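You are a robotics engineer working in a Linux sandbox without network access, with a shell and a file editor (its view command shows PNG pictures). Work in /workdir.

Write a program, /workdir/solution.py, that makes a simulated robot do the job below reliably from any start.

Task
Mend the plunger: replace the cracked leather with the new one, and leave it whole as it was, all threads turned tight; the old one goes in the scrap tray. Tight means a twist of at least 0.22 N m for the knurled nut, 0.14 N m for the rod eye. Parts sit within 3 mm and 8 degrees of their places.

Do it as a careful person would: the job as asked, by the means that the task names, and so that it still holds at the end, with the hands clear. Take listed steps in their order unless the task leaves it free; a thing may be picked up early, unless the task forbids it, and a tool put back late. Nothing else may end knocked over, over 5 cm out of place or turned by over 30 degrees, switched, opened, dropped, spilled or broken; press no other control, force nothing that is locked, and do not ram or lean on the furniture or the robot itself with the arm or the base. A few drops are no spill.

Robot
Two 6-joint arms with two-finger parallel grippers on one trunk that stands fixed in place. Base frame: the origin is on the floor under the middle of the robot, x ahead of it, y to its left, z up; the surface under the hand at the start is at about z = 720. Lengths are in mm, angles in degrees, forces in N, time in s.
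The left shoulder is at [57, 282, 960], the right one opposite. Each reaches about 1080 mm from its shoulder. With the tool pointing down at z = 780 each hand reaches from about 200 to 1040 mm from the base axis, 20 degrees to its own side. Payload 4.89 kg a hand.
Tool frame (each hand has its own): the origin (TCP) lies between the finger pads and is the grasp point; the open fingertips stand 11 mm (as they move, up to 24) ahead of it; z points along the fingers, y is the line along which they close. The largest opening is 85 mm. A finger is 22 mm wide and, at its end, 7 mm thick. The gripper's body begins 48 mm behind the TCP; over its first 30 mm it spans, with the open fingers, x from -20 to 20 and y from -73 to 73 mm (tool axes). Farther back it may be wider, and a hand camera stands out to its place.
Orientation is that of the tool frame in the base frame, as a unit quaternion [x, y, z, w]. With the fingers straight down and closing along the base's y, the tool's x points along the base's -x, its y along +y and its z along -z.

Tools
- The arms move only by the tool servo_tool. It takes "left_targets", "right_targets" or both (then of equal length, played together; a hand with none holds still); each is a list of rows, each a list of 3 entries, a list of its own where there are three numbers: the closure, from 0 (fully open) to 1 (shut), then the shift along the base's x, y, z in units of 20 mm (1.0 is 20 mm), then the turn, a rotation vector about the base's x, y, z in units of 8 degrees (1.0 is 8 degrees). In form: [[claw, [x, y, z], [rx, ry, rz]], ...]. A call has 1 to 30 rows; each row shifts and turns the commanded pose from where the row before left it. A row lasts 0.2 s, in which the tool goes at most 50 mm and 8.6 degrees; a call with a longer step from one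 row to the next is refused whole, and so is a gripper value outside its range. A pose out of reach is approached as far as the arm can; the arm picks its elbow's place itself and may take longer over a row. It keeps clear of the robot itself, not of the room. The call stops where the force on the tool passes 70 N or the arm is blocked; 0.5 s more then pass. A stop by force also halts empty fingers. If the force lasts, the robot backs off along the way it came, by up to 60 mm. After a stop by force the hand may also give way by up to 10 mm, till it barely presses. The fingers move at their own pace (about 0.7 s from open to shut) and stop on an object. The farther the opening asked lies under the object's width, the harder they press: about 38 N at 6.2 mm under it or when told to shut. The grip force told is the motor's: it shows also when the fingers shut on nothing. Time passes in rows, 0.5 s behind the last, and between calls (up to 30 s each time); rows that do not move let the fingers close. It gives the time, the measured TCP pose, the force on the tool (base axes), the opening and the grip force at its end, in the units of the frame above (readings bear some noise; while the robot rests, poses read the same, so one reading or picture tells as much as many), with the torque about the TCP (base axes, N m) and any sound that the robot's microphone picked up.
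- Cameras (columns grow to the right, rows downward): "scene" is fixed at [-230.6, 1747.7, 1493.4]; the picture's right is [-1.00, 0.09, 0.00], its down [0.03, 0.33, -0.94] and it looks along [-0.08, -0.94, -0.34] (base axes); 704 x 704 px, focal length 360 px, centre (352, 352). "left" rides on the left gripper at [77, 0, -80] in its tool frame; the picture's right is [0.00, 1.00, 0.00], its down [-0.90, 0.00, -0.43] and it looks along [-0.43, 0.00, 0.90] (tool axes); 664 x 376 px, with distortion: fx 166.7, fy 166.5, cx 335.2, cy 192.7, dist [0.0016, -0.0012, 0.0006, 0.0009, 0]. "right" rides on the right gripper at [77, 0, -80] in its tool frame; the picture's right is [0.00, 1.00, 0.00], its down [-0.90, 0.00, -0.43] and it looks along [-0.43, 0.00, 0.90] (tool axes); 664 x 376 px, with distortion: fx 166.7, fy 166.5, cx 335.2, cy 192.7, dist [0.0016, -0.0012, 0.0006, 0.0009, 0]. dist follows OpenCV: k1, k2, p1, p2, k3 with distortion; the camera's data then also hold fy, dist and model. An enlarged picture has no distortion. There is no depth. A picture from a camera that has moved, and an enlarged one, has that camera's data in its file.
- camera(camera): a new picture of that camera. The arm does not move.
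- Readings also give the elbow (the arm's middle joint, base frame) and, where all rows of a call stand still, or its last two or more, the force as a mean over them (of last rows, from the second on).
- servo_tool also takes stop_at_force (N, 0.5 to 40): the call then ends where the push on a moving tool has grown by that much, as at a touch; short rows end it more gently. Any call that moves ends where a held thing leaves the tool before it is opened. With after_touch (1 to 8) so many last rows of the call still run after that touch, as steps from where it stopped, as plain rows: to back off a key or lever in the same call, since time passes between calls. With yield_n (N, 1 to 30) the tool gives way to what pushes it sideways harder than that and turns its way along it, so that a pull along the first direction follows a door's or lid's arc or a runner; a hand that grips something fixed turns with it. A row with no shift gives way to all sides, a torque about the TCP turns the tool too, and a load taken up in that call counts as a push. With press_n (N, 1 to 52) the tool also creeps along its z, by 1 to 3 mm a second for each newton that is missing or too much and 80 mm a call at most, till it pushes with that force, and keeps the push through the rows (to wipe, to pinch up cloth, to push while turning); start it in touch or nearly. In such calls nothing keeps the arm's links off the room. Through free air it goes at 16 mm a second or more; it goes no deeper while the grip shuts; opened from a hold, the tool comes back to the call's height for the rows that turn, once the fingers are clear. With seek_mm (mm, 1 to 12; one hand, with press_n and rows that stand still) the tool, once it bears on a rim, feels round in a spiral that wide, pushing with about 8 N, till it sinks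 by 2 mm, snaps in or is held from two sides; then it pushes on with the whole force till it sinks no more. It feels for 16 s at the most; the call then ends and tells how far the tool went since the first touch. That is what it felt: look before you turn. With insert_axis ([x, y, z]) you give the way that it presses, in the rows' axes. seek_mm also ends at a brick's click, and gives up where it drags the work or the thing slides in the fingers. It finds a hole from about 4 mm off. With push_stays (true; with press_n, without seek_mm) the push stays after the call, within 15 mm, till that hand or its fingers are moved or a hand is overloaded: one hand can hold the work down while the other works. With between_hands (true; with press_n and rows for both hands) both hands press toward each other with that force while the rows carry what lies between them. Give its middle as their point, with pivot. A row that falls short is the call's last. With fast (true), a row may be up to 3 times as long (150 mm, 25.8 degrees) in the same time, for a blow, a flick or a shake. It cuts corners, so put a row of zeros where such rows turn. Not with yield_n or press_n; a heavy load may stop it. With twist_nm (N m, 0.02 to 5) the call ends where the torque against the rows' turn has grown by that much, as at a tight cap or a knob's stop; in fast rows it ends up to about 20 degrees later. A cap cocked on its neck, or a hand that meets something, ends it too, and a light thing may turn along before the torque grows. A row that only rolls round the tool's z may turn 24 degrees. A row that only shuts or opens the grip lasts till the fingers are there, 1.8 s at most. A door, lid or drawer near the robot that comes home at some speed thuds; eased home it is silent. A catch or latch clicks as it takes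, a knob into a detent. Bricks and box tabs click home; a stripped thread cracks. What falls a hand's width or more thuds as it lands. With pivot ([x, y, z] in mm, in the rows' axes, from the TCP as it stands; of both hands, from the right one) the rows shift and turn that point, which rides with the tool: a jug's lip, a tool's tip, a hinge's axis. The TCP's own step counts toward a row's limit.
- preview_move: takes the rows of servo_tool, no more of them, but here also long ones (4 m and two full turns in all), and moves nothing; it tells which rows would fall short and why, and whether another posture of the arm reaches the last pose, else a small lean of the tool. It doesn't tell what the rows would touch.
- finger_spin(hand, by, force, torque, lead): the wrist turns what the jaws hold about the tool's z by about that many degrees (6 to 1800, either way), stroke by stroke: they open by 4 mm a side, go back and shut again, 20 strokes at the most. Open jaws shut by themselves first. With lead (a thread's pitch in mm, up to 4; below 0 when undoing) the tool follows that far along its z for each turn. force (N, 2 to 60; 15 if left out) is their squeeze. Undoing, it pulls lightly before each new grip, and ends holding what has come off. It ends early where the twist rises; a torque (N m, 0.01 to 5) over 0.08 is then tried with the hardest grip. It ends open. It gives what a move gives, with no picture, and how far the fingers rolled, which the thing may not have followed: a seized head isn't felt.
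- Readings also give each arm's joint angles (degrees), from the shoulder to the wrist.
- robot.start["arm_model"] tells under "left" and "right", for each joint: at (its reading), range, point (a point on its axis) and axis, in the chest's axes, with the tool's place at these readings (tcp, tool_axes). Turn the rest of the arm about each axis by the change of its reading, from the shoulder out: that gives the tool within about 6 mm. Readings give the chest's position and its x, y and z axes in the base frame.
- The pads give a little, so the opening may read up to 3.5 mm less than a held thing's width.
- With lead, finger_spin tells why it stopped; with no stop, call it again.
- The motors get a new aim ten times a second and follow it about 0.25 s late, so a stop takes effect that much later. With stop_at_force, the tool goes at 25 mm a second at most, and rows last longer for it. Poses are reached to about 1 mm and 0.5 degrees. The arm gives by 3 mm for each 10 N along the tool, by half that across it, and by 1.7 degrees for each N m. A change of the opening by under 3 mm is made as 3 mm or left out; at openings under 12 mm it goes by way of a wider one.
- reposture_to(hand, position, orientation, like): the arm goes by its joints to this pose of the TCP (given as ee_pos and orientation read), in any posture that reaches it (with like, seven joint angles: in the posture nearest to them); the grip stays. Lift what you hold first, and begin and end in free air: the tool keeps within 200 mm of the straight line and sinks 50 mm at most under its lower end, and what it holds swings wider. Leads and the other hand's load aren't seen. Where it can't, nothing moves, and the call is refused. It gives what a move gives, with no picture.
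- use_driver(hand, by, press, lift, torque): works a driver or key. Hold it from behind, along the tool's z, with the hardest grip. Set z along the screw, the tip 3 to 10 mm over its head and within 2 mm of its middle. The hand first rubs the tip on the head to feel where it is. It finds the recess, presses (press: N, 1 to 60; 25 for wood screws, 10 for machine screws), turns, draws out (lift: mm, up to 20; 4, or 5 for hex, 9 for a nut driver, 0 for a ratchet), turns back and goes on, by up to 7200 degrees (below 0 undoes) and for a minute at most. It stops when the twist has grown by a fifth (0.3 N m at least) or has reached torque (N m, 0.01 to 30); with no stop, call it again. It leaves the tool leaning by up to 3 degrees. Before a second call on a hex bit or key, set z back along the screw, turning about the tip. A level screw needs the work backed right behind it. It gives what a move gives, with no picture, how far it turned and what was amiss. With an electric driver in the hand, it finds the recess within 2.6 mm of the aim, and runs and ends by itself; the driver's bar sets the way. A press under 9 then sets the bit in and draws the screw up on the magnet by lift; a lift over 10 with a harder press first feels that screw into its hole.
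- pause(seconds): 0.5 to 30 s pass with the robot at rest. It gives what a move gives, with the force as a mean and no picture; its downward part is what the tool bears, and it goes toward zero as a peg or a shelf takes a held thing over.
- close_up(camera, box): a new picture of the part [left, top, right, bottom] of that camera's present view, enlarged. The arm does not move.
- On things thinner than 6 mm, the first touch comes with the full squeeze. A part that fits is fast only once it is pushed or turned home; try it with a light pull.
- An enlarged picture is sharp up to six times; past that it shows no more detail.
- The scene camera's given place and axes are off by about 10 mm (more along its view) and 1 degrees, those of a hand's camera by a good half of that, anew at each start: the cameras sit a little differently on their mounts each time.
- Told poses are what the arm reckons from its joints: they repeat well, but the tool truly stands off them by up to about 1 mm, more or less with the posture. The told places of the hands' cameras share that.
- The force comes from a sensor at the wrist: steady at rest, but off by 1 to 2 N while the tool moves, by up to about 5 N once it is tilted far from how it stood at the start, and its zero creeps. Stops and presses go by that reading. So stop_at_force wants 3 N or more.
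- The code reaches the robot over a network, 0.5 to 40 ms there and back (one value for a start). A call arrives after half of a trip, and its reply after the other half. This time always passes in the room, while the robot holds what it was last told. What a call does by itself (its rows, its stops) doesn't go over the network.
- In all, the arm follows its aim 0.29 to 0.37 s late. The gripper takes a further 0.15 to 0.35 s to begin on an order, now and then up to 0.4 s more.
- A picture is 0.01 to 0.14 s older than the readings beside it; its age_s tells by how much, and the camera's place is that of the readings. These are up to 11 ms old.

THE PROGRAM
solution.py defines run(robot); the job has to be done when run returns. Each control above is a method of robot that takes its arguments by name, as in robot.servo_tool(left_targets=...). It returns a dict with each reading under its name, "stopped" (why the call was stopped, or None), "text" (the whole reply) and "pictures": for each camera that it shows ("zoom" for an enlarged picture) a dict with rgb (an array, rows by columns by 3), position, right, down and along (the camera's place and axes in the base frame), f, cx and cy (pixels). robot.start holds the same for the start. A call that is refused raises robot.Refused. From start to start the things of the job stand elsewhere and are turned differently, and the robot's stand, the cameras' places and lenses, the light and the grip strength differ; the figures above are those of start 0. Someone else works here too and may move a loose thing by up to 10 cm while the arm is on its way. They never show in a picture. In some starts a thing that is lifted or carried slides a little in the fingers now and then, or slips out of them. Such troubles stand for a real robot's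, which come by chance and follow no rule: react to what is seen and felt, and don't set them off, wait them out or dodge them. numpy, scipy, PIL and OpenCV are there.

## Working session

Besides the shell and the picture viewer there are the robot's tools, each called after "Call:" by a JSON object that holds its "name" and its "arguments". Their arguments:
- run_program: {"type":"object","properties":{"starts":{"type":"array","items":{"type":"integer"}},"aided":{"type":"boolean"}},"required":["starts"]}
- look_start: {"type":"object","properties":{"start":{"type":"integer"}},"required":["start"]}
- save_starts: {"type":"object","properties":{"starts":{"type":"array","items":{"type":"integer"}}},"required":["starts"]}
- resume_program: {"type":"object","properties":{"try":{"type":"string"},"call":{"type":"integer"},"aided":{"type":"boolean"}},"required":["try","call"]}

Start 0 reads:
t: 0.0
left_ee_pos: [592.5, 275.3, 1155.3]
left_orientation: [0.0, 1.0, -0.001, -0.001]
left_ft_force: [-0.4, 0.1, 0.2]
left_moment: [-0.01, -0.06, 0.01]
left_opening: 85.2
left_finger_force: 0.0
left_joint angles: [1.1, 5.9, 0.0, 82.0, 87.8, 89.9, 1.1]
left_elbow: [102.9, 412.1, 1383.1]
right_ee_pos: [531.8, -176.8, 1180.7]
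right_orientation: [0.0, 1.0, 0.001, -0.001]
right_ft_force: [0.1, 0.0, 0.2]
right_moment: [0.0, 0.02, 0.01]
right_opening: 85.2
right_finger_force: 0.0
right_joint angles: [12.6, 3.2, 0.0, 81.2, 84.3, 89.9, 12.6]
right_elbow: [80.8, -408.0, 1384.0]
chest position: [-0.1, -0.0, 959.9]
chest axes: [[1.0, 0.0, 0.0], [0.0, 1.0, 0.0], [0.0, 0.0, 1.0]]
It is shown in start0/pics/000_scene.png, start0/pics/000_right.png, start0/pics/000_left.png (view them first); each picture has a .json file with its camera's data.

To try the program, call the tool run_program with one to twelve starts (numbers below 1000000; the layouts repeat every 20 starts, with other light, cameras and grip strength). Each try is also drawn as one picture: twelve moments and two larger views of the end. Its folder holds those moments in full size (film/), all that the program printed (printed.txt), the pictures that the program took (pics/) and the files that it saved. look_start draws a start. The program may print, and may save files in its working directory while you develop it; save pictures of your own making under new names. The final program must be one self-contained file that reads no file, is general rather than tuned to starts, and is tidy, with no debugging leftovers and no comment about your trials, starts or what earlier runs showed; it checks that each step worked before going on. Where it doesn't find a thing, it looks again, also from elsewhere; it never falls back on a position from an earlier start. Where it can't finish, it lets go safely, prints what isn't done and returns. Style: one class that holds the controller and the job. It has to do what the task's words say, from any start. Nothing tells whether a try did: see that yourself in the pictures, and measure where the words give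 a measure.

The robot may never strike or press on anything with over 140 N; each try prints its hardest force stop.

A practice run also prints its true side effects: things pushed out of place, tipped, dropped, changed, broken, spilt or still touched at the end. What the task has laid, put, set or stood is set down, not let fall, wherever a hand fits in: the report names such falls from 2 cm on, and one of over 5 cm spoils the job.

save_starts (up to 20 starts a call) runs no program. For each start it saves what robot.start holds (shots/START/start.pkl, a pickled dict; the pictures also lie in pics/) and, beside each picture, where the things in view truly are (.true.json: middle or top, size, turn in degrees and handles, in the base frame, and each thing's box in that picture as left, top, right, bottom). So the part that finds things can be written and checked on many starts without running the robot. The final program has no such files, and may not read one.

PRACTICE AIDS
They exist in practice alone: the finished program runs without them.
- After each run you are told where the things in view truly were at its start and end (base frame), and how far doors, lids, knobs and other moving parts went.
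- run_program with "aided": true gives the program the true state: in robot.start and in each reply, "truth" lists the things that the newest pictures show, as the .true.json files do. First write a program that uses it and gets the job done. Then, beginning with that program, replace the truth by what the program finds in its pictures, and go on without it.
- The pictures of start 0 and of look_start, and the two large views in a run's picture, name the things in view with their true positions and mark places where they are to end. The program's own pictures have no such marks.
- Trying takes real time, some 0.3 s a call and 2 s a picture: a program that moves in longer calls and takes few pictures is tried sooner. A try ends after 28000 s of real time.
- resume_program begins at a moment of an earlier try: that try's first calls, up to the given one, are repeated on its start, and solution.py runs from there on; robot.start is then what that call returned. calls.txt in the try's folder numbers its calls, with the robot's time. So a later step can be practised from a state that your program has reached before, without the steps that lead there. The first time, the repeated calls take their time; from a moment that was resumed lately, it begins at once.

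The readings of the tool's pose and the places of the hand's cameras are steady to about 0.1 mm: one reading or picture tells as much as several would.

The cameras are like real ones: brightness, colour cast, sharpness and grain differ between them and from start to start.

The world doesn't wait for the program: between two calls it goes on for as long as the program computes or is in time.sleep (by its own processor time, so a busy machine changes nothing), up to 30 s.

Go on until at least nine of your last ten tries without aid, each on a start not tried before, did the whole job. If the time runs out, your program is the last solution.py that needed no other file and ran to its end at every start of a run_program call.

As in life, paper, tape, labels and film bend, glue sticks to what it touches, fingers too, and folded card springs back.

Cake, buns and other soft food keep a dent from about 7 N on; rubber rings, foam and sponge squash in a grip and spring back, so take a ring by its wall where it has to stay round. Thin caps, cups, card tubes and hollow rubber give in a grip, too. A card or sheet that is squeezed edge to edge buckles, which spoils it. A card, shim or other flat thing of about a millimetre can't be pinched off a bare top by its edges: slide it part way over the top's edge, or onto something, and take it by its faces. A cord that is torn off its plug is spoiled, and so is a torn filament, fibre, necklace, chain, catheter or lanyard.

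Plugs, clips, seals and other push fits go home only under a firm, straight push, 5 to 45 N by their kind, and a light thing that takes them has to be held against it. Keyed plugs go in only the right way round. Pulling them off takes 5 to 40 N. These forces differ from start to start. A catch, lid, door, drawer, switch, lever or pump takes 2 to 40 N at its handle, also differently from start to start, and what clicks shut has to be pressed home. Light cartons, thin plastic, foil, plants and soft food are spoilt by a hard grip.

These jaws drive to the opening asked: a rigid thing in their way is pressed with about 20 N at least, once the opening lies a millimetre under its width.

```bash
cd /workdir; ls -laR . | head -50; cat start0/pics/*.json; nproc; free -g; python3 -c "import cv2, scipy, numpy; print(cv2.__version__, scipy.__version__, numpy.__version__)"
```

```text
.:
total 16
drwxr-xr-x  4 agent agent 4096 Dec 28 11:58 .
drwxr-xr-x 22 root  root  4096 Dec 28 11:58 ..
drwxr-xr-x  2 agent agent 4096 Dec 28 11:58 pics
drwxr-xr-x  3 agent agent 4096 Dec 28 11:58 start0

./pics:
total 8
drwxr-xr-x 2 agent agent 4096 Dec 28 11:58 .
drwxr-xr-x 4 agent agent 4096 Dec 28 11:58 ..

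./start0:
total 12
drwxr-xr-x 3 agent agent 4096 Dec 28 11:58 .
drwxr-xr-x 4 agent agent 4096 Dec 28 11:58 ..
drwxr-xr-x 2 agent agent 4096 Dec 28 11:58 pics

./start0/pics:
total 1396
drwxr-xr-x 2 agent agent   4096 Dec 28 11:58 .
drwxr-xr-x 3 agent agent   4096 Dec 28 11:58 ..
-rw-r--r-- 1 agent agent    272 Jan  1  1970 000_left.json
-rw-r--r-- 1 agent agent 302768 Jan  1  1970 000_left.png
-rw-r--r-- 1 agent agent    274 Jan  1  1970 000_right.json
-rw-r--r-- 1 agent agent 386654 Jan  1  1970 000_right.png
-rw-r--r-- 1 agent agent    198 Jan  1  1970 000_scene.json
-rw-r--r-- 1 agent agent 716270 Jan  1  1970 000_scene.png
{"position": [515.1, 275.4, 1235.0], "right": [-0.0005, 1.0, -0.0034], "down": [0.9035, 0.002, 0.4285], "along": [0.4285, -0.0028, -0.9035], "f": 166.7, "cx": 335.2, "cy": 192.7, "fy": 166.5, "dist": [0.0016, -0.0012, 0.0006, 0.0009, 0], "model": "radial", "age_s": 0.052}{"position": [454.3, -177.4, 1261.3], "right": [-0.0009, 1.0, -0.0009], "down": [0.9035, 0.0012, 0.4286], "along": [0.4286, -0.0004, -0.9035], "f": 166.7, "cx": 335.2, "cy": 192.7, "fy": 166.5, "dist": [0.0016, -0.0012, 0.0006, 0.0009, 0], "model": "radial", "age_s": 0.032}{"position": [-230.6, 1747.7, 1493.4], "right": [-0.9963, 0.0854, 0.0], "down": [0.0287, 0.3346, -0.9419], "along": [-0.0805, -0.9385, -0.3358], "f": 359.5, "cx": 352.0, "cy": 352.0, "age_s": 0.029}2
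               total        used        free      shared  buff/cache   available
Mem:               3           0           3           0           0           3
Swap:              0           0           0
4.12.0 1.16.1 2.3.5
```

View /workdir/start0/pics/000_scene.png

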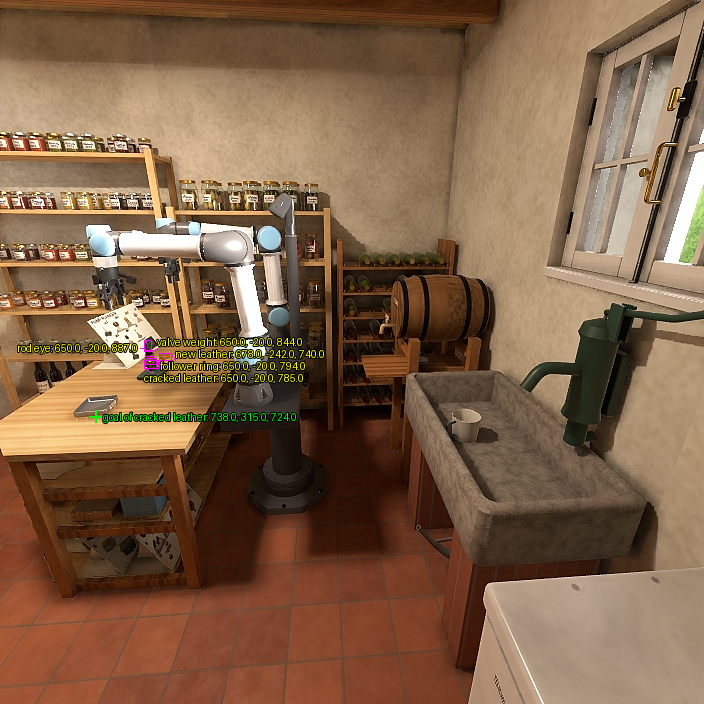

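View /workdir/start0/pics/000_right.png

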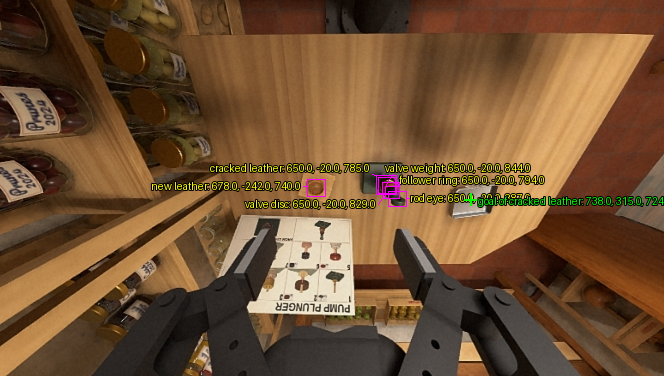

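View /workdir/start0/pics/000_left.png

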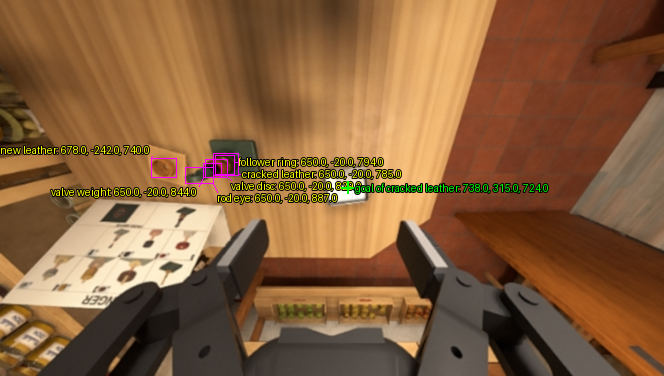

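Call:
{"name": "save_starts", "arguments": {"starts": [0,1,2,3,4,5,6,7,8,9,10,11,12,13,14,15,16,17,18,19]}}

```text
shots/0: start.pkl, pics/000_scene.true.json, pics/000_right.true.json, pics/000_left.true.json
shots/1: start.pkl, pics/000_scene.true.json, pics/000_right.true.json, pics/000_left.true.json
shots/2: start.pkl, pics/000_scene.true.json, pics/000_right.true.json, pics/000_left.true.json
shots/3: start.pkl, pics/000_scene.true.json, pics/000_right.true.json, pics/000_left.true.json
shots/4: start.pkl, pics/000_scene.true.json, pics/000_right.true.json, pics/000_left.true.json
shots/5: start.pkl, pics/000_scene.true.json, pics/000_right.true.json, pics/000_left.true.json
shots/6: start.pkl, pics/000_scene.true.json, pics/000_right.true.json, pics/000_left.true.json
shots/7: start.pkl, pics/000_scene.true.json, pics/000_right.true.json, pics/000_left.true.json
shots/8: start.pkl, pics/000_scene.true.json, pics/000_right.true.json, pics/000_left.true.json
shots/9: start.pkl, pics/000_scene.true.json, pics/000_right.true.json, pics/000_left.true.json
shots/10: start.pkl, pics/000_scene.true.json, pics/000_right.true.json, pics/000_left.true.json
shots/11: start.pkl, pics/000_scene.true.json, pics/000_right.true.json, pics/000_left.true.json
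shots/12: start.pkl, pics/000_scene.true.json, pics/000_right.true.json, pics/000_left.true.json
shots/13: start.pkl, pics/000_scene.true.json, pics/000_right.true.json, pics/000_left.true.json
shots/14: start.pkl, pics/000_scene.true.json, pics/000_right.true.json, pics/000_left.true.json
shots/15: start.pkl, pics/000_scene.true.json, pics/000_right.true.json, pics/000_left.true.json
shots/16: start.pkl, pics/000_scene.true.json, pics/000_right.true.json, pics/000_left.true.json
shots/17: start.pkl, pics/000_scene.true.json, pics/000_right.true.json, pics/000_left.true.json
shots/18: start.pkl, pics/000_scene.true.json, pics/000_right.true.json, pics/000_left.true.json
shots/19: start.pkl, pics/000_scene.true.json, pics/000_right.true.json, pics/000_left.true.json
```

```bash
cd /workdir; ls -la shots/0 shots/0/pics; cat shots/0/pics/000_right.true.json; echo; cat shots/0/pics/000_scene.true.json; python3 -c "
import pickle
d=pickle.load(open('shots/0/start.pkl','rb'))
for k,v in d.items():
    if k=='pictures':
        for c,p in v.items(): print(c,{kk:(vv if kk!='rgb' else vv.shape) for kk,vv in p.items()})
    else: print(k,':',v)
"
```

```text
shots/0:
total 2932
drwxr-xr-x  3 agent agent    4096 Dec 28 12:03 .
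drwxr-xr-x 22 agent agent    4096 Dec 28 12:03 ..
drwxr-xr-x  2 agent agent    4096 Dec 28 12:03 pics
-rw-r--r--  1 agent agent 2989678 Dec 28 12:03 start.pkl

shots/0/pics:
total 1440
drwxr-xr-x 2 agent agent   4096 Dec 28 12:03 .
drwxr-xr-x 3 agent agent   4096 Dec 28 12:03 ..
-rw-r--r-- 1 agent agent    272 Jan  1  1970 000_left.json
-rw-r--r-- 1 agent agent 305987 Jan  1  1970 000_left.png
-rw-r--r-- 1 agent agent   1142 Jan  1  1970 000_left.true.json
-rw-r--r-- 1 agent agent    274 Jan  1  1970 000_right.json
-rw-r--r-- 1 agent agent 395297 Jan  1  1970 000_right.png
-rw-r--r-- 1 agent agent   1142 Jan  1  1970 000_right.true.json
-rw-r--r-- 1 agent agent    198 Jan  1  1970 000_scene.json
-rw-r--r-- 1 agent agent 734525 Jan  1  1970 000_scene.png
-rw-r--r-- 1 agent agent   1113 Jan  1  1970 000_scene.true.json
{"time_s": 0.0, "things": [{"name": "new leather", "centre": [678.0, -242.0, 740.0], "size": [58.0, 58.0, 20.0], "yaw": -108.0, "tilt": 0, "foot_top_z": [730.0, 750.0], "box": [307, 179, 325, 196]}, {"name": "follower ring", "centre": [650.0, -20.0, 794.0], "size": [46.0, 46.0, 30.0], "yaw": -90.0, "tilt": 0, "foot_top_z": [779.0, 809.0], "box": [378, 177, 395, 193]}, {"name": "valve disc", "centre": [650.0, -20.0, 829.0], "size": [44.0, 44.0, 12.0], "yaw": -90.0, "tilt": 0, "foot_top_z": [823.0, 835.0], "box": [382, 182, 399, 198]}, {"name": "valve weight", "centre": [650.0, -20.0, 844.0], "size": [32.0, 32.0, 18.0], "yaw": -90.0, "tilt": 0, "foot_top_z": [835.0, 853.0], "box": [385, 186, 399, 198]}, {"name": "rod eye", "centre": [650.0, -20.0, 887.0], "size": [34.0, 26.0, 51.0], "yaw": -90.0, "tilt": 0, "foot_top_z": [862.0, 913.0], "box": [388, 191, 406, 206]}, {"name": "cracked leather", "centre": [650.0, -20.0, 785.0], "size": [58.0, 58.0, 20.0], "yaw":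 -90.0, "tilt": 0, "foot_top_z": [775.0, 795.0], "box": [376, 175, 396, 194]}, {"name": "scrap tin", "top": [738.0, 315.0, 724.0], "size": [134.0, 114.0], "yaw": -81.0}]}
{"time_s": 0.0, "things": [{"name": "new leather", "centre": [678.0, -242.0, 740.0], "size": [58.0, 58.0, 20.0], "yaw": -108.0, "tilt": 0, "foot_top_z": [730.0, 750.0], "box": [159, 353, 171, 360]}, {"name": "follower ring", "centre": [650.0, -20.0, 794.0], "size": [46.0, 46.0, 30.0], "yaw": -90.0, "tilt": 0, "foot_top_z": [779.0, 809.0], "box": [145, 358, 156, 364]}, {"name": "valve disc", "centre": [650.0, -20.0, 829.0], "size": [44.0, 44.0, 12.0], "yaw": -90.0, "tilt": 0, "foot_top_z": [823.0, 835.0]}, {"name": "valve weight", "centre": [650.0, -20.0, 844.0], "size": [32.0, 32.0, 18.0], "yaw": -90.0, "tilt": 0, "foot_top_z": [835.0, 853.0], "box": [145, 350, 153, 356]}, {"name": "rod eye", "centre": [650.0, -20.0, 887.0], "size": [34.0, 26.0, 51.0], "yaw": -90.0, "tilt": 0, "foot_top_z": [862.0, 913.0], "box": [144, 340, 151, 351]}, {"name": "cracked leather", "centre": [650.0, -20.0, 785.0], "size": [58.0, 58.0, 20.0], "yaw": -90.0, "tilt": 0, "foot_top_z": [775.0, 795.0], "box": [144, 360, 158, 368]}, {"name": "scrap tin", "top": [738.0, 315.0, 724.0], "size": [134.0, 114.0], "yaw": -81.0}]}stopped : None
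text : t: 0.0
left_ee_pos: [592.5, 275.3, 1155.3]
left_orientation: [0.0, 1.0, -0.001, -0.001]
left_ft_force: [-0.4, 0.1, 0.2]
left_moment: [-0.01, -0.06, 0.01]
left_opening: 85.2
left_finger_force: 0.0
left_joint angles: [1.1, 5.9, 0.0, 82.0, 87.8, 89.9, 1.1]
left_elbow: [102.9, 412.1, 1383.1]
right_ee_pos: [531.8, -176.8, 1180.7]
right_orientation: [0.0, 1.0, 0.001, -0.001]
right_ft_force: [0.1, 0.0, 0.2]
right_moment: [0.0, 0.02, 0.01]
right_opening: 85.2
right_finger_force: 0.0
right_joint angles: [12.6, 3.2, 0.0, 81.2, 84.3, 89.9, 12.6]
right_elbow: [80.8, -408.0, 1384.0]
chest position: [-0.1, -0.0, 959.9]
chest axes: [[1.0, 0.0, 0.0], [0.0, 1.0, 0.0], [0.0, 0.0, 1.0]]
t : 0.0
left_ee_pos : [592.5, 275.3, 1155.3]
left_orientation : [0.0, 1.0, -0.001, -0.001]
left_ft_force : [-0.4, 0.1, 0.2]
left_moment : [-0.01, -0.06, 0.01]
left_opening : 85.2
left_finger_force : 0.0
left_joint angles : [1.1, 5.9, 0.0, 82.0, 87.8, 89.9, 1.1]
left_elbow : [102.9, 412.1, 1383.1]
right_ee_pos : [531.8, -176.8, 1180.7]
right_orientation : [0.0, 1.0, 0.001, -0.001]
right_ft_force : [0.1, 0.0, 0.2]
right_moment : [0.0, 0.02, 0.01]
right_opening : 85.2
right_finger_force : 0.0
right_joint angles : [12.6, 3.2, 0.0, 81.2, 84.3, 89.9, 12.6]
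right_elbow : [80.8, -408.0, 1384.0]
chest position : [-0.1, -0.0, 959.9]
chest axes : [[1.0, 0.0, 0.0], [0.0, 1.0, 0.0], [0.0, 0.0, 1.0]]
scene {'position': array([-230.6, 1747.7, 1493.4]), 'right': array([-0.9963,  0.0854,  0.    ]), 'down': array([ 0.0287,  0.3346, -0.9419]), 'along': array([-0.0805, -0.9385, -0.3358]), 'f': 359.5, 'cx': 352.0, 'cy': 352.0, 'age_s': 0.029, 'rgb': (704, 704, 3)}
right {'position': array([ 454.3, -177.4, 1261.3]), 'right': array([-9.e-04,  1.e+00, -9.e-04]), 'down': array([0.9035, 0.0012, 0.4286]), 'along': array([ 4.286e-01, -4.000e-04, -9.035e-01]), 'f': 166.7, 'cx': 335.2, 'cy': 192.7, 'fy': 166.5, 'dist': array([ 0.0016, -0.0012,  0.0006,  0.0009,  0.    ]), 'model': 'radial', 'age_s': 0.032, 'rgb': (376, 664, 3)}
left {'position': array([ 515.1,  275.4, 1235. ]), 'right': array([-5.0e-04,  1.0e+00, -3.4e-03]), 'down': array([0.9035, 0.002 , 0.4285]), 'along': array([ 0.4285, -0.0028, -0.9035]), 'f': 166.7, 'cx': 335.2, 'cy': 192.7, 'fy': 166.5, 'dist': array([ 0.0016, -0.0012,  0.0006,  0.0009,  0.    ]), 'model': 'radial', 'age_s': 0.052, 'rgb': (376, 664, 3)}
arm_model : {'left': {'at': [1.13, 5.89, 0.01, 81.97, 87.81, 89.95, 1.14], 'range': [[-170.0, 170.0], [-95.0, 112.0], [0.0, 0.0], [2.0, 164.0], [-66.0, 273.0], [-170.0, 170.0], [-175.0, 175.0]], 'point': [[60.0, 420.0, 0.0], [57.3, 282.0, 0.0], [57.3, 282.0, 0.0], [103.5, 412.1, 422.8], [495.1, 404.4, 437.4], [492.6, 277.4, 437.4], [592.5, 275.4, 337.3]], 'axis': [[0.0, 0.0, -1.0], [0.0198, 0.9998, 0.0], [0.0, 0.0, 0.0], [0.0198, 0.9998, 0.0], [-0.0198, -0.9998, 0.0], [0.9998, -0.0198, -0.001], [0.001, 0.0009, 1.0]], 'slides': [False, False, False, False, False, False, False], 'tcp': [592.3, 275.2, 195.2], 'tool_axes': [[-1.0, -0.0002, 0.001], [-0.0002, 1.0, -0.0009], [-0.001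, -0.0009, -1.0]]}, 'right': {'at': [12.61, 3.18, 0.0, 81.18, 84.31, 89.91, 12.58], 'range': [[-170.0, 170.0], [-95.0, 112.0], [0.0, 0.0], [2.0, 164.0], [-66.0, 273.0], [-170.0, 170.0], [-175.0, 175.0]], 'point': [[60.0, -420.0, 0.0], [29.9, -285.3, 0.0], [29.9, -285.3, 0.0], [81.5, -408.0, 424.3], [462.2, -322.9, 462.9], [434.5, -198.9, 462.9], [531.9, -177.0, 362.8]], 'axis': [[0.0, 0.0, 1.0], [-0.2183, 0.9759, 0.0], [0.0, 0.0, 0.0], [-0.2183, 0.9759, 0.0], [0.2183, -0.9759, 0.0], [-0.9759, -0.2183, 0.0009], [-0.0012, 0.0014, -1.0]], 'slides': [False, False, False, False, False, False, False], 'tcp': [531.8, -176.8, 220.8], 'tool_axes': [[-1.0, -0.0005, 0.0012], [-0.0005, 1.0, 0.0014], [-0.0012, 0.0014, -1.0]]}}
```

```bash
cd /workdir; python3 -c "
import json,pickle
for s in range(20):
    d=pickle.load(open(f'shots/{s}/start.pkl','rb'))
    T={}
    for c in ['scene','left','right']:
        for t in json.load(open(f'shots/{s}/pics/000_{c}.true.json'))['things']:
            T[t['name']]=t
    print(s,'L',d['left_ee_pos'],'R',d['right_ee_pos'],d['chest position'],'scene',d['pictures']['scene']['position'], d['pictures']['left']['f'],d['pictures']['right']['f'],d['pictures']['left']['rgb'].shape)
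    for n,t in T.items(): print('    ',n,t.get('centre',t.get('top')),t['size'],t['yaw'],t.get('foot_top_z'))
"
python3 -c "
from PIL import Image
import numpy as np
for k in range(2):
    im=Image.new('RGB',(664*3,376*4))
    for i in range(10):
        s=k*10+i
        im.paste(Image.open(f'shots/{s}/pics/000_right.png'),((i%3)*664,(i//3)*376))
    im.save(f'pics/m{k}.png')
"
```

```text
0 L [592.5, 275.3, 1155.3] R [531.8, -176.8, 1180.7] [-0.1, -0.0, 959.9] scene [-230.6 1747.7 1493.4] 166.7 166.7 (376, 664, 3)
     new leather [678.0, -242.0, 740.0] [58.0, 58.0, 20.0] -108.0 [730.0, 750.0]
     follower ring [650.0, -20.0, 794.0] [46.0, 46.0, 30.0] -90.0 [779.0, 809.0]
     valve disc [650.0, -20.0, 829.0] [44.0, 44.0, 12.0] -90.0 [823.0, 835.0]
     valve weight [650.0, -20.0, 844.0] [32.0, 32.0, 18.0] -90.0 [835.0, 853.0]
     rod eye [650.0, -20.0, 887.0] [34.0, 26.0, 51.0] -90.0 [862.0, 913.0]
     cracked leather [650.0, -20.0, 785.0] [58.0, 58.0, 20.0] -90.0 [775.0, 795.0]
     scrap tin [738.0, 315.0, 724.0] [134.0, 114.0] -81.0 None
1 L [544.8, 133.5, 1148.5] R [487.7, -276.4, 1141.1] [-0.2, 0.0, 960.1] scene [-364.7 1712.4 2185.6] 166.7 166.7 (376, 664, 3)
     new leather [756.0, -300.0, 740.0] [58.0, 58.0, 20.0] -105.0 [730.0, 750.0]
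     follower ring [700.0, -70.0, 794.0] [46.0, 46.0, 30.0] -90.0 [779.0, 809.0]
     valve disc [700.0, -70.0, 829.0] [44.0, 44.0, 12.0] -90.0 [823.0, 835.0]
     valve weight [700.0, -70.0, 844.0] [32.0, 32.0, 18.0] -90.0 [835.0, 853.0]
     rod eye [700.0, -70.0, 887.0] [34.0, 26.0, 51.0] -90.0 [862.0, 913.0]
     cracked leather [700.0, -70.0, 785.0] [58.0, 58.0, 20.0] -90.0 [775.0, 795.0]
     scrap tin [795.0, 274.0, 724.0] [134.0, 114.0] -111.0 None
2 L [540.7, 146.8, 1151.7] R [622.9, -438.3, 1149.5] [0.3, -0.0, 960.1] scene [-943.6 1853.1 1460.6] 166.7 166.7 (376, 664, 3)
     new leather [691.0, -343.0, 740.0] [58.0, 58.0, 20.0] -72.0 [730.0, 750.0]
     follower ring [650.0, -120.0, 794.0] [46.0, 46.0, 30.0] -90.0 [779.0, 809.0]
     valve disc [650.0, -120.0, 829.0] [44.0, 44.0, 12.0] -90.0 [823.0, 835.0]
     valve weight [650.0, -120.0, 844.0] [32.0, 32.0, 18.0] -90.0 [835.0, 853.0]
     knurled nut [650.0, -120.0, 816.0] [34.0, 34.0, 14.0] -90.0 [809.0, 823.0]
     rod eye [650.0, -120.0, 887.0] [34.0, 26.0, 51.0] -90.0 [862.0, 913.0]
     cracked leather [650.0, -120.0, 785.0] [58.0, 58.0, 20.0] -90.0 [775.0, 795.0]
     scrap tin [676.0, 200.0, 724.0] [134.0, 114.0] -107.0 None
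     pump leaflet [895.0, -419.0, 853.0] [420.0, 193.0, 265.0] -93.0 [720.0, 985.0]
     leather board [691.0, -343.0, 725.0] [110.0, 110.0, 10.0] -72.0 [720.0, 730.0]
     blackcurrant jam jar [811.0, -798.0, 969.0] [72.0, 72.0, 98.0] -174.0 [920.0, 1018.0]
     scrap tray [676.0, 200.0, 732.0] [140.0, 120.0, 25.0] -107.0 [720.0, 745.0]
3 L [539.0, 251.2, 1136.2] R [535.9, -164.4, 1114.4] [0.0, 0.1, 960.0] scene [ 1913.  -1304.8  2043.6] 166.7 166.7 (376, 664, 3)
     new leather [712.0, 278.0, 740.0] [58.0, 58.0, 20.0] 85.0 [730.0, 750.0]
     follower ring [750.0, 70.0, 794.0] [46.0, 46.0, 30.0] 90.0 [779.0, 809.0]
     valve disc [750.0, 70.0, 829.0] [44.0, 44.0, 12.0] 90.0 [823.0, 835.0]
     valve weight [750.0, 70.0, 844.0] [32.0, 32.0, 18.0] 90.0 [835.0, 853.0]
     knurled nut [750.0, 70.0, 816.0] [34.0, 34.0, 14.0] 90.0 [809.0, 823.0]
     rod eye [750.0, 70.0, 887.0] [34.0, 26.0, 51.0] 90.0 [862.0, 913.0]
     cracked leather [750.0, 70.0, 785.0] [58.0, 58.0, 20.0] 90.0 [775.0, 795.0]
     scrap tin [658.0, -307.0, 724.0] [134.0, 114.0] 70.0 None
     pump leaflet [503.0, 374.0, 853.0] [420.0, 193.0, 265.0] 89.0 [720.0, 985.0]
     scrap tray [658.0, -307.0, 732.0] [140.0, 120.0, 25.0] 70.0 [720.0, 745.0]
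     leather board [712.0, 278.0, 725.0] [110.0, 110.0, 10.0] 85.0 [720.0, 730.0]
4 L [531.6, 176.7, 1103.6] R [534.5, -167.6, 1179.3] [0.1, 0.0, 960.0] scene [-293.  1779.1 1390.9] 166.7 166.7 (376, 664, 3)
     new leather [733.0, -229.0, 740.0] [58.0, 58.0, 20.0] -96.0 [730.0, 750.0]
     follower ring [700.0, -20.0, 794.0] [46.0, 46.0, 30.0] -90.0 [779.0, 809.0]
     valve disc [700.0, -20.0, 829.0] [44.0, 44.0, 12.0] -90.0 [823.0, 835.0]
     valve weight [700.0, -20.0, 844.0] [32.0, 32.0, 18.0] -90.0 [835.0, 853.0]
     rod eye [700.0, -20.0, 887.0] [34.0, 26.0, 51.0] -90.0 [862.0, 913.0]
     cracked leather [700.0, -20.0, 785.0] [58.0, 58.0, 20.0] -90.0 [775.0, 795.0]
     scrap tin [791.0, 328.0, 724.0] [134.0, 114.0] -86.0 None
     plunger stand [700.0, -20.0, 797.0] [130.0, 110.0, 154.0] -90.0 [720.0, 874.0]
5 L [457.8, 125.0, 1198.0] R [481.5, -286.7, 1163.4] [-0.1, -0.2, 960.1] scene [-821.2 1909.6 1405.6] 166.7 166.7 (376, 664, 3)
     new leather [755.0, -313.0, 740.0] [58.0, 58.0, 20.0] -74.0 [730.0, 750.0]
     follower ring [700.0, -120.0, 794.0] [46.0, 46.0, 30.0] -90.0 [779.0, 809.0]
     valve disc [700.0, -120.0, 829.0] [44.0, 44.0, 12.0] -90.0 [823.0, 835.0]
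     valve weight [700.0, -120.0, 844.0] [32.0, 32.0, 18.0] -90.0 [835.0, 853.0]
     knurled nut [700.0, -120.0, 816.0] [34.0, 34.0, 14.0] -90.0 [809.0, 823.0]
     rod eye [700.0, -120.0, 887.0] [34.0, 26.0, 51.0] -90.0 [862.0, 913.0]
     cracked leather [700.0, -120.0, 785.0] [58.0, 58.0, 20.0] -90.0 [775.0, 795.0]
     scrap tin [771.0, 197.0, 724.0] [134.0, 114.0] -81.0 None
6 L [491.7, 268.6, 1112.9] R [541.4, -144.1, 1096.7] [0.1, -0.1, 959.9] scene [-587.  2057.7 1685.1] 166.7 166.7 (376, 664, 3)
     new leather [707.0, -197.0, 740.0] [58.0, 58.0, 20.0] -103.0 [730.0, 750.0]
     follower ring [650.0, 30.0, 794.0] [46.0, 46.0, 30.0] -90.0 [779.0, 809.0]
     valve disc [650.0, 30.0, 829.0] [44.0, 44.0, 12.0] -90.0 [823.0, 835.0]
     valve weight [650.0, 30.0, 844.0] [32.0, 32.0, 18.0] -90.0 [835.0, 853.0]
     knurled nut [650.0, 30.0, 816.0] [34.0, 34.0, 14.0] -90.0 [809.0, 823.0]
     rod eye [650.0, 30.0, 887.0] [34.0, 26.0, 51.0] -90.0 [862.0, 913.0]
     cracked leather [650.0, 30.0, 785.0] [58.0, 58.0, 20.0] -90.0 [775.0, 795.0]
     scrap tin [677.0, 347.0, 724.0] [134.0, 114.0] -87.0 None
     leather board [707.0, -197.0, 725.0] [110.0, 110.0, 10.0] -103.0 [720.0, 730.0]
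     plunger stand [650.0, 30.0, 797.0] [130.0, 110.0, 154.0] -90.0 [720.0, 874.0]
     scrap tray [677.0, 347.0, 732.0] [140.0, 120.0, 25.0] -87.0 [720.0, 745.0]
7 L [549.7, 111.7, 1127.0] R [481.3, -380.1, 1095.4] [-0.1, 0.1, 960.1] scene [-631.4 1788.  1775.1] 166.7 166.7 (376, 664, 3)
     new leather [745.0, -365.0, 740.0] [58.0, 58.0, 20.0] -66.0 [730.0, 750.0]
     follower ring [700.0, -170.0, 794.0] [46.0, 46.0, 30.0] -90.0 [779.0, 809.0]
     valve disc [700.0, -170.0, 829.0] [44.0, 44.0, 12.0] -90.0 [823.0, 835.0]
     valve weight [700.0, -170.0, 844.0] [32.0, 32.0, 18.0] -90.0 [835.0, 853.0]
     knurled nut [700.0, -170.0, 816.0] [34.0, 34.0, 14.0] -90.0 [809.0, 823.0]
     rod eye [700.0, -170.0, 887.0] [34.0, 26.0, 51.0] -90.0 [862.0, 913.0]
     cracked leather [700.0, -170.0, 785.0] [58.0, 58.0, 20.0] -90.0 [775.0, 795.0]
     scrap tin [752.0, 163.0, 724.0] [134.0, 114.0] -118.0 None
8 L [517.2, 215.2, 1119.8] R [518.9, -211.2, 1149.8] [0.1, -0.1, 960.1] scene [-525.9 1031.1 2297.1] 166.7 166.7 (376, 664, 3)
     new leather [727.0, -262.0, 740.0] [58.0, 58.0, 20.0] -65.0 [730.0, 750.0]
     follower ring [700.0, -70.0, 794.0] [46.0, 46.0, 30.0] -90.0 [779.0, 809.0]
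     valve disc [700.0, -70.0, 829.0] [44.0, 44.0, 12.0] -90.0 [823.0, 835.0]
     valve weight [700.0, -70.0, 844.0] [32.0, 32.0, 18.0] -90.0 [835.0, 853.0]
     knurled nut [700.0, -70.0, 816.0] [34.0, 34.0, 14.0] -90.0 [809.0, 823.0]
     rod eye [700.0, -70.0, 887.0] [34.0, 26.0, 51.0] -90.0 [862.0, 913.0]
     cracked leather [700.0, -70.0, 785.0] [58.0, 58.0, 20.0] -90.0 [775.0, 795.0]
     scrap tin [730.0, 280.0, 724.0] [134.0, 114.0] -101.0 None
9 L [467.1, 80.9, 1153.1] R [625.3, -364.8, 1132.1] [-0.1, 0.0, 959.9] scene [-887.5 1880.1 1465.1] 166.7 166.7 (376, 664, 3)
     new leather [685.0, -351.0, 740.0] [58.0, 58.0, 20.0] -111.0 [730.0, 750.0]
     follower ring [650.0, -120.0, 794.0] [46.0, 46.0, 30.0] -90.0 [779.0, 809.0]
     valve disc [650.0, -120.0, 829.0] [44.0, 44.0, 12.0] -90.0 [823.0, 835.0]
     valve weight [650.0, -120.0, 844.0] [32.0, 32.0, 18.0] -90.0 [835.0, 853.0]
     rod eye [650.0, -120.0, 887.0] [34.0, 26.0, 51.0] -90.0 [862.0, 913.0]
     cracked leather [650.0, -120.0, 785.0] [58.0, 58.0, 20.0] -90.0 [775.0, 795.0]
     scrap tin [745.0, 237.0, 724.0] [134.0, 114.0] -97.0 None
     leather board [685.0, -351.0, 725.0] [110.0, 110.0, 10.0] -111.0 [720.0, 730.0]
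     pump leaflet [894.0, -419.0, 853.0] [420.0, 193.0, 265.0] -87.0 [720.0, 985.0]
10 L [515.5, 222.1, 1124.0] R [499.1, -254.4, 1106.8] [0.1, 0.1, 960.1] scene [-925.3 1925.  1377.7] 166.7 166.7 (376, 664, 3)
     new leather [705.0, -249.0, 740.0] [58.0, 58.0, 20.0] -74.0 [730.0, 750.0]
     follower ring [650.0, -70.0, 794.0] [46.0, 46.0, 30.0] -90.0 [779.0, 809.0]
     valve disc [650.0, -70.0, 829.0] [44.0, 44.0, 12.0] -90.0 [823.0, 835.0]
     valve weight [650.0, -70.0, 844.0] [32.0, 32.0, 18.0] -90.0 [835.0, 853.0]
     knurled nut [650.0, -70.0, 816.0] [34.0, 34.0, 14.0] -90.0 [809.0, 823.0]
     rod eye [650.0, -70.0, 887.0] [34.0, 26.0, 51.0] -90.0 [862.0, 913.0]
     cracked leather [650.0, -70.0, 785.0] [58.0, 58.0, 20.0] -90.0 [775.0, 795.0]
     scrap tin [747.0, 249.0, 724.0] [134.0, 114.0] -119.0 None
     leather board [705.0, -249.0, 725.0] [110.0, 110.0, 10.0] -74.0 [720.0, 730.0]
     plunger stand [650.0, -70.0, 797.0] [130.0, 110.0, 154.0] -90.0 [720.0, 874.0]
11 L [542.0, 143.1, 1111.1] R [579.4, -234.4, 1093.7] [0.1, 0.1, 960.1] scene [-456.  1725.6 1304.7] 166.7 166.7 (376, 664, 3)
     new leather [672.0, -253.0, 740.0] [58.0, 58.0, 20.0] -100.0 [730.0, 750.0]
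     follower ring [650.0, -70.0, 794.0] [46.0, 46.0, 30.0] -90.0 [779.0, 809.0]
     valve disc [650.0, -70.0, 829.0] [44.0, 44.0, 12.0] -90.0 [823.0, 835.0]
     valve weight [650.0, -70.0, 844.0] [32.0, 32.0, 18.0] -90.0 [835.0, 853.0]
     rod eye [650.0, -70.0, 887.0] [34.0, 26.0, 51.0] -90.0 [862.0, 913.0]
     cracked leather [650.0, -70.0, 785.0] [58.0, 58.0, 20.0] -90.0 [775.0, 795.0]
     scrap tin [681.0, 242.0, 724.0] [134.0, 114.0] -100.0 None
     leather board [672.0, -253.0, 725.0] [110.0, 110.0, 10.0] -100.0 [720.0, 730.0]
     plunger stand [650.0, -70.0, 797.0] [130.0, 110.0, 154.0] -90.0 [720.0, 874.0]
     scrap tray [681.0, 242.0, 732.0] [140.0, 120.0, 25.0] -100.0 [720.0, 745.0]
12 L [523.7, 199.9, 1182.3] R [522.0, -204.4, 1189.7] [0.1, 0.0, 960.1] scene [-715.   912.8 2329.3] 166.7 166.7 (376, 664, 3)
     new leather [692.0, -312.0, 740.0] [58.0, 58.0, 20.0] -91.0 [730.0, 750.0]
     follower ring [650.0, -70.0, 794.0] [46.0, 46.0, 30.0] -90.0 [779.0, 809.0]
     valve disc [650.0, -70.0, 829.0] [44.0, 44.0, 12.0] -90.0 [823.0, 835.0]
     valve weight [650.0, -70.0, 844.0] [32.0, 32.0, 18.0] -90.0 [835.0, 853.0]
     rod eye [650.0, -70.0, 887.0] [34.0, 26.0, 51.0] -90.0 [862.0, 913.0]
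     cracked leather [650.0, -70.0, 785.0] [58.0, 58.0, 20.0] -90.0 [775.0, 795.0]
     scrap tin [713.0, 279.0, 724.0] [134.0, 114.0] -118.0 None
13 L [506.5, 240.5, 1179.2] R [573.8, -235.3, 1151.9] [-0.1, 0.0, 960.0] scene [-374.4 1691.1 1645.7] 166.7 166.7 (376, 664, 3)
     new leather [688.0, -261.0, 740.0] [58.0, 58.0, 20.0] -81.0 [730.0, 750.0]
     follower ring [650.0, -20.0, 794.0] [46.0, 46.0, 30.0] -90.0 [779.0, 809.0]
     valve disc [650.0, -20.0, 829.0] [44.0, 44.0, 12.0] -90.0 [823.0, 835.0]
     valve weight [650.0, -20.0, 844.0] [32.0, 32.0, 18.0] -90.0 [835.0, 853.0]
     rod eye [650.0, -20.0, 887.0] [34.0, 26.0, 51.0] -90.0 [862.0, 913.0]
     cracked leather [650.0, -20.0, 785.0] [58.0, 58.0, 20.0] -90.0 [775.0, 795.0]
     scrap tin [688.0, 315.0, 724.0] [134.0, 114.0] -105.0 None
     leather board [688.0, -261.0, 725.0] [110.0, 110.0, 10.0] -81.0 [720.0, 730.0]
14 L [517.7, 215.2, 1138.9] R [514.0, -223.3, 1103.9] [-0.0, -0.1, 959.8] scene [ 1945.5 -1185.3  2152. ] 166.7 166.7 (376, 664, 3)
     new leather [665.0, 286.0, 740.0] [58.0, 58.0, 20.0] 81.0 [730.0, 750.0]
     follower ring [750.0, 70.0, 794.0] [46.0, 46.0, 30.0] 90.0 [779.0, 809.0]
     valve disc [750.0, 70.0, 829.0] [44.0, 44.0, 12.0] 90.0 [823.0, 835.0]
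     valve weight [750.0, 70.0, 844.0] [32.0, 32.0, 18.0] 90.0 [835.0, 853.0]
     knurled nut [750.0, 70.0, 816.0] [34.0, 34.0, 14.0] 90.0 [809.0, 823.0]
     rod eye [750.0, 70.0, 887.0] [34.0, 26.0, 51.0] 90.0 [862.0, 913.0]
     cracked leather [750.0, 70.0, 785.0] [58.0, 58.0, 20.0] 90.0 [775.0, 795.0]
     scrap tin [670.0, -252.0, 724.0] [134.0, 114.0] 68.0 None
     pump leaflet [490.0, 390.0, 853.0] [420.0, 193.0, 265.0] 90.0 [720.0, 985.0]
     scrap tray [670.0, -252.0, 732.0] [140.0, 120.0, 25.0] 68.0 [720.0, 745.0]
     leather board [665.0, 286.0, 725.0] [110.0, 110.0, 10.0] 81.0 [720.0, 730.0]
15 L [528.8, 186.0, 1139.1] R [602.8, -238.0, 1133.9] [-0.1, 0.1, 960.0] scene [-419.4 1735.1 1463.7] 166.7 166.7 (376, 664, 3)
     new leather [756.0, -266.0, 740.0] [58.0, 58.0, 20.0] -70.0 [730.0, 750.0]
     follower ring [700.0, -20.0, 794.0] [46.0, 46.0, 30.0] -90.0 [779.0, 809.0]
     valve disc [700.0, -20.0, 829.0] [44.0, 44.0, 12.0] -90.0 [823.0, 835.0]
     valve weight [700.0, -20.0, 844.0] [32.0, 32.0, 18.0] -90.0 [835.0, 853.0]
     rod eye [700.0, -20.0, 887.0] [34.0, 26.0, 51.0] -90.0 [862.0, 913.0]
     cracked leather [700.0, -20.0, 785.0] [58.0, 58.0, 20.0] -90.0 [775.0, 795.0]
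     scrap tin [758.0, 285.0, 724.0] [134.0, 114.0] -119.0 None
     leather board [756.0, -266.0, 725.0] [110.0, 110.0, 10.0] -70.0 [720.0, 730.0]
16 L [526.7, 191.8, 1159.2] R [522.9, -298.4, 1092.3] [-0.1, -0.0, 960.0] scene [-367.2 2062.6 1469.7] 166.7 166.7 (376, 664, 3)
     new leather [679.0, -265.0, 740.0] [58.0, 58.0, 20.0] -118.0 [730.0, 750.0]
     follower ring [650.0, -70.0, 794.0] [46.0, 46.0, 30.0] -90.0 [779.0, 809.0]
     valve disc [650.0, -70.0, 829.0] [44.0, 44.0, 12.0] -90.0 [823.0, 835.0]
     valve weight [650.0, -70.0, 844.0] [32.0, 32.0, 18.0] -90.0 [835.0, 853.0]
     knurled nut [650.0, -70.0, 816.0] [34.0, 34.0, 14.0] -90.0 [809.0, 823.0]
     rod eye [650.0, -70.0, 887.0] [34.0, 26.0, 51.0] -90.0 [862.0, 913.0]
     cracked leather [650.0, -70.0, 785.0] [58.0, 58.0, 20.0] -90.0 [775.0, 795.0]
     scrap tin [718.0, 269.0, 724.0] [134.0, 114.0] -113.0 None
     leather board [679.0, -265.0, 725.0] [110.0, 110.0, 10.0] -118.0 [720.0, 730.0]
     plunger stand [650.0, -70.0, 797.0] [130.0, 110.0, 154.0] -90.0 [720.0, 874.0]
17 L [578.2, 234.5, 1155.6] R [526.3, -193.7, 1167.0] [-0.1, -0.0, 960.0] scene [-199.2 1598.2 1835.4] 166.7 166.7 (376, 664, 3)
     new leather [675.0, -266.0, 740.0] [58.0, 58.0, 20.0] -66.0 [730.0, 750.0]
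     follower ring [650.0, -20.0, 794.0] [46.0, 46.0, 30.0] -90.0 [779.0, 809.0]
     valve disc [650.0, -20.0, 829.0] [44.0, 44.0, 12.0] -90.0 [823.0, 835.0]
     valve weight [650.0, -20.0, 844.0] [32.0, 32.0, 18.0] -90.0 [835.0, 853.0]
     rod eye [650.0, -20.0, 887.0] [34.0, 26.0, 51.0] -90.0 [862.0, 913.0]
     cracked leather [650.0, -20.0, 785.0] [58.0, 58.0, 20.0] -90.0 [775.0, 795.0]
     scrap tin [731.0, 309.0, 724.0] [134.0, 114.0] -102.0 None
18 L [596.1, 377.4, 1101.0] R [533.9, -172.7, 1166.0] [0.0, -0.1, 959.9] scene [-419.7 1569.3 1888.9] 166.7 166.7 (376, 664, 3)
     new leather [722.0, -160.0, 740.0] [58.0, 58.0, 20.0] -100.0 [730.0, 750.0]
     follower ring [700.0, 30.0, 794.0] [46.0, 46.0, 30.0] -90.0 [779.0, 809.0]
     valve disc [700.0, 30.0, 829.0] [44.0, 44.0, 12.0] -90.0 [823.0, 835.0]
     valve weight [700.0, 30.0, 844.0] [32.0, 32.0, 18.0] -90.0 [835.0, 853.0]
     knurled nut [700.0, 30.0, 816.0] [34.0, 34.0, 14.0] -90.0 [809.0, 823.0]
     rod eye [700.0, 30.0, 887.0] [34.0, 26.0, 51.0] -90.0 [862.0, 913.0]
     cracked leather [700.0, 30.0, 785.0] [58.0, 58.0, 20.0] -90.0 [775.0, 795.0]
     scrap tin [749.0, 363.0, 724.0] [134.0, 114.0] -100.0 None
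     scrap tray [749.0, 363.0, 732.0] [140.0, 120.0, 25.0] -100.0 [720.0, 745.0]
19 L [545.3, 130.4, 1143.7] R [590.9, -408.3, 1121.1] [-0.1, 0.1, 959.9] scene [-359.4 1437.9 1902.5] 166.7 166.7 (376, 664, 3)
     new leather [679.0, -354.0, 740.0] [58.0, 58.0, 20.0] -87.0 [730.0, 750.0]
     follower ring [650.0, -120.0, 794.0] [46.0, 46.0, 30.0] -90.0 [779.0, 809.0]
     valve disc [650.0, -120.0, 829.0] [44.0, 44.0, 12.0] -90.0 [823.0, 835.0]
     valve weight [650.0, -120.0, 844.0] [32.0, 32.0, 18.0] -90.0 [835.0, 853.0]
     knurled nut [650.0, -120.0, 816.0] [34.0, 34.0, 14.0] -90.0 [809.0, 823.0]
     rod eye [650.0, -120.0, 887.0] [34.0, 26.0, 51.0] -90.0 [862.0, 913.0]
     cracked leather [650.0, -120.0, 785.0] [58.0, 58.0, 20.0] -90.0 [775.0, 795.0]
     scrap tin [689.0, 215.0, 724.0] [134.0, 114.0] -109.0 None
     leather board [679.0, -354.0, 725.0] [110.0, 110.0, 10.0] -87.0 [720.0, 730.0]
     pump leaflet [906.0, -440.0, 853.0] [420.0, 193.0, 265.0] -92.0 [720.0, 985.0]
     scrap tray [689.0, 215.0, 732.0] [140.0, 120.0, 25.0] -109.0 [720.0, 745.0]
```

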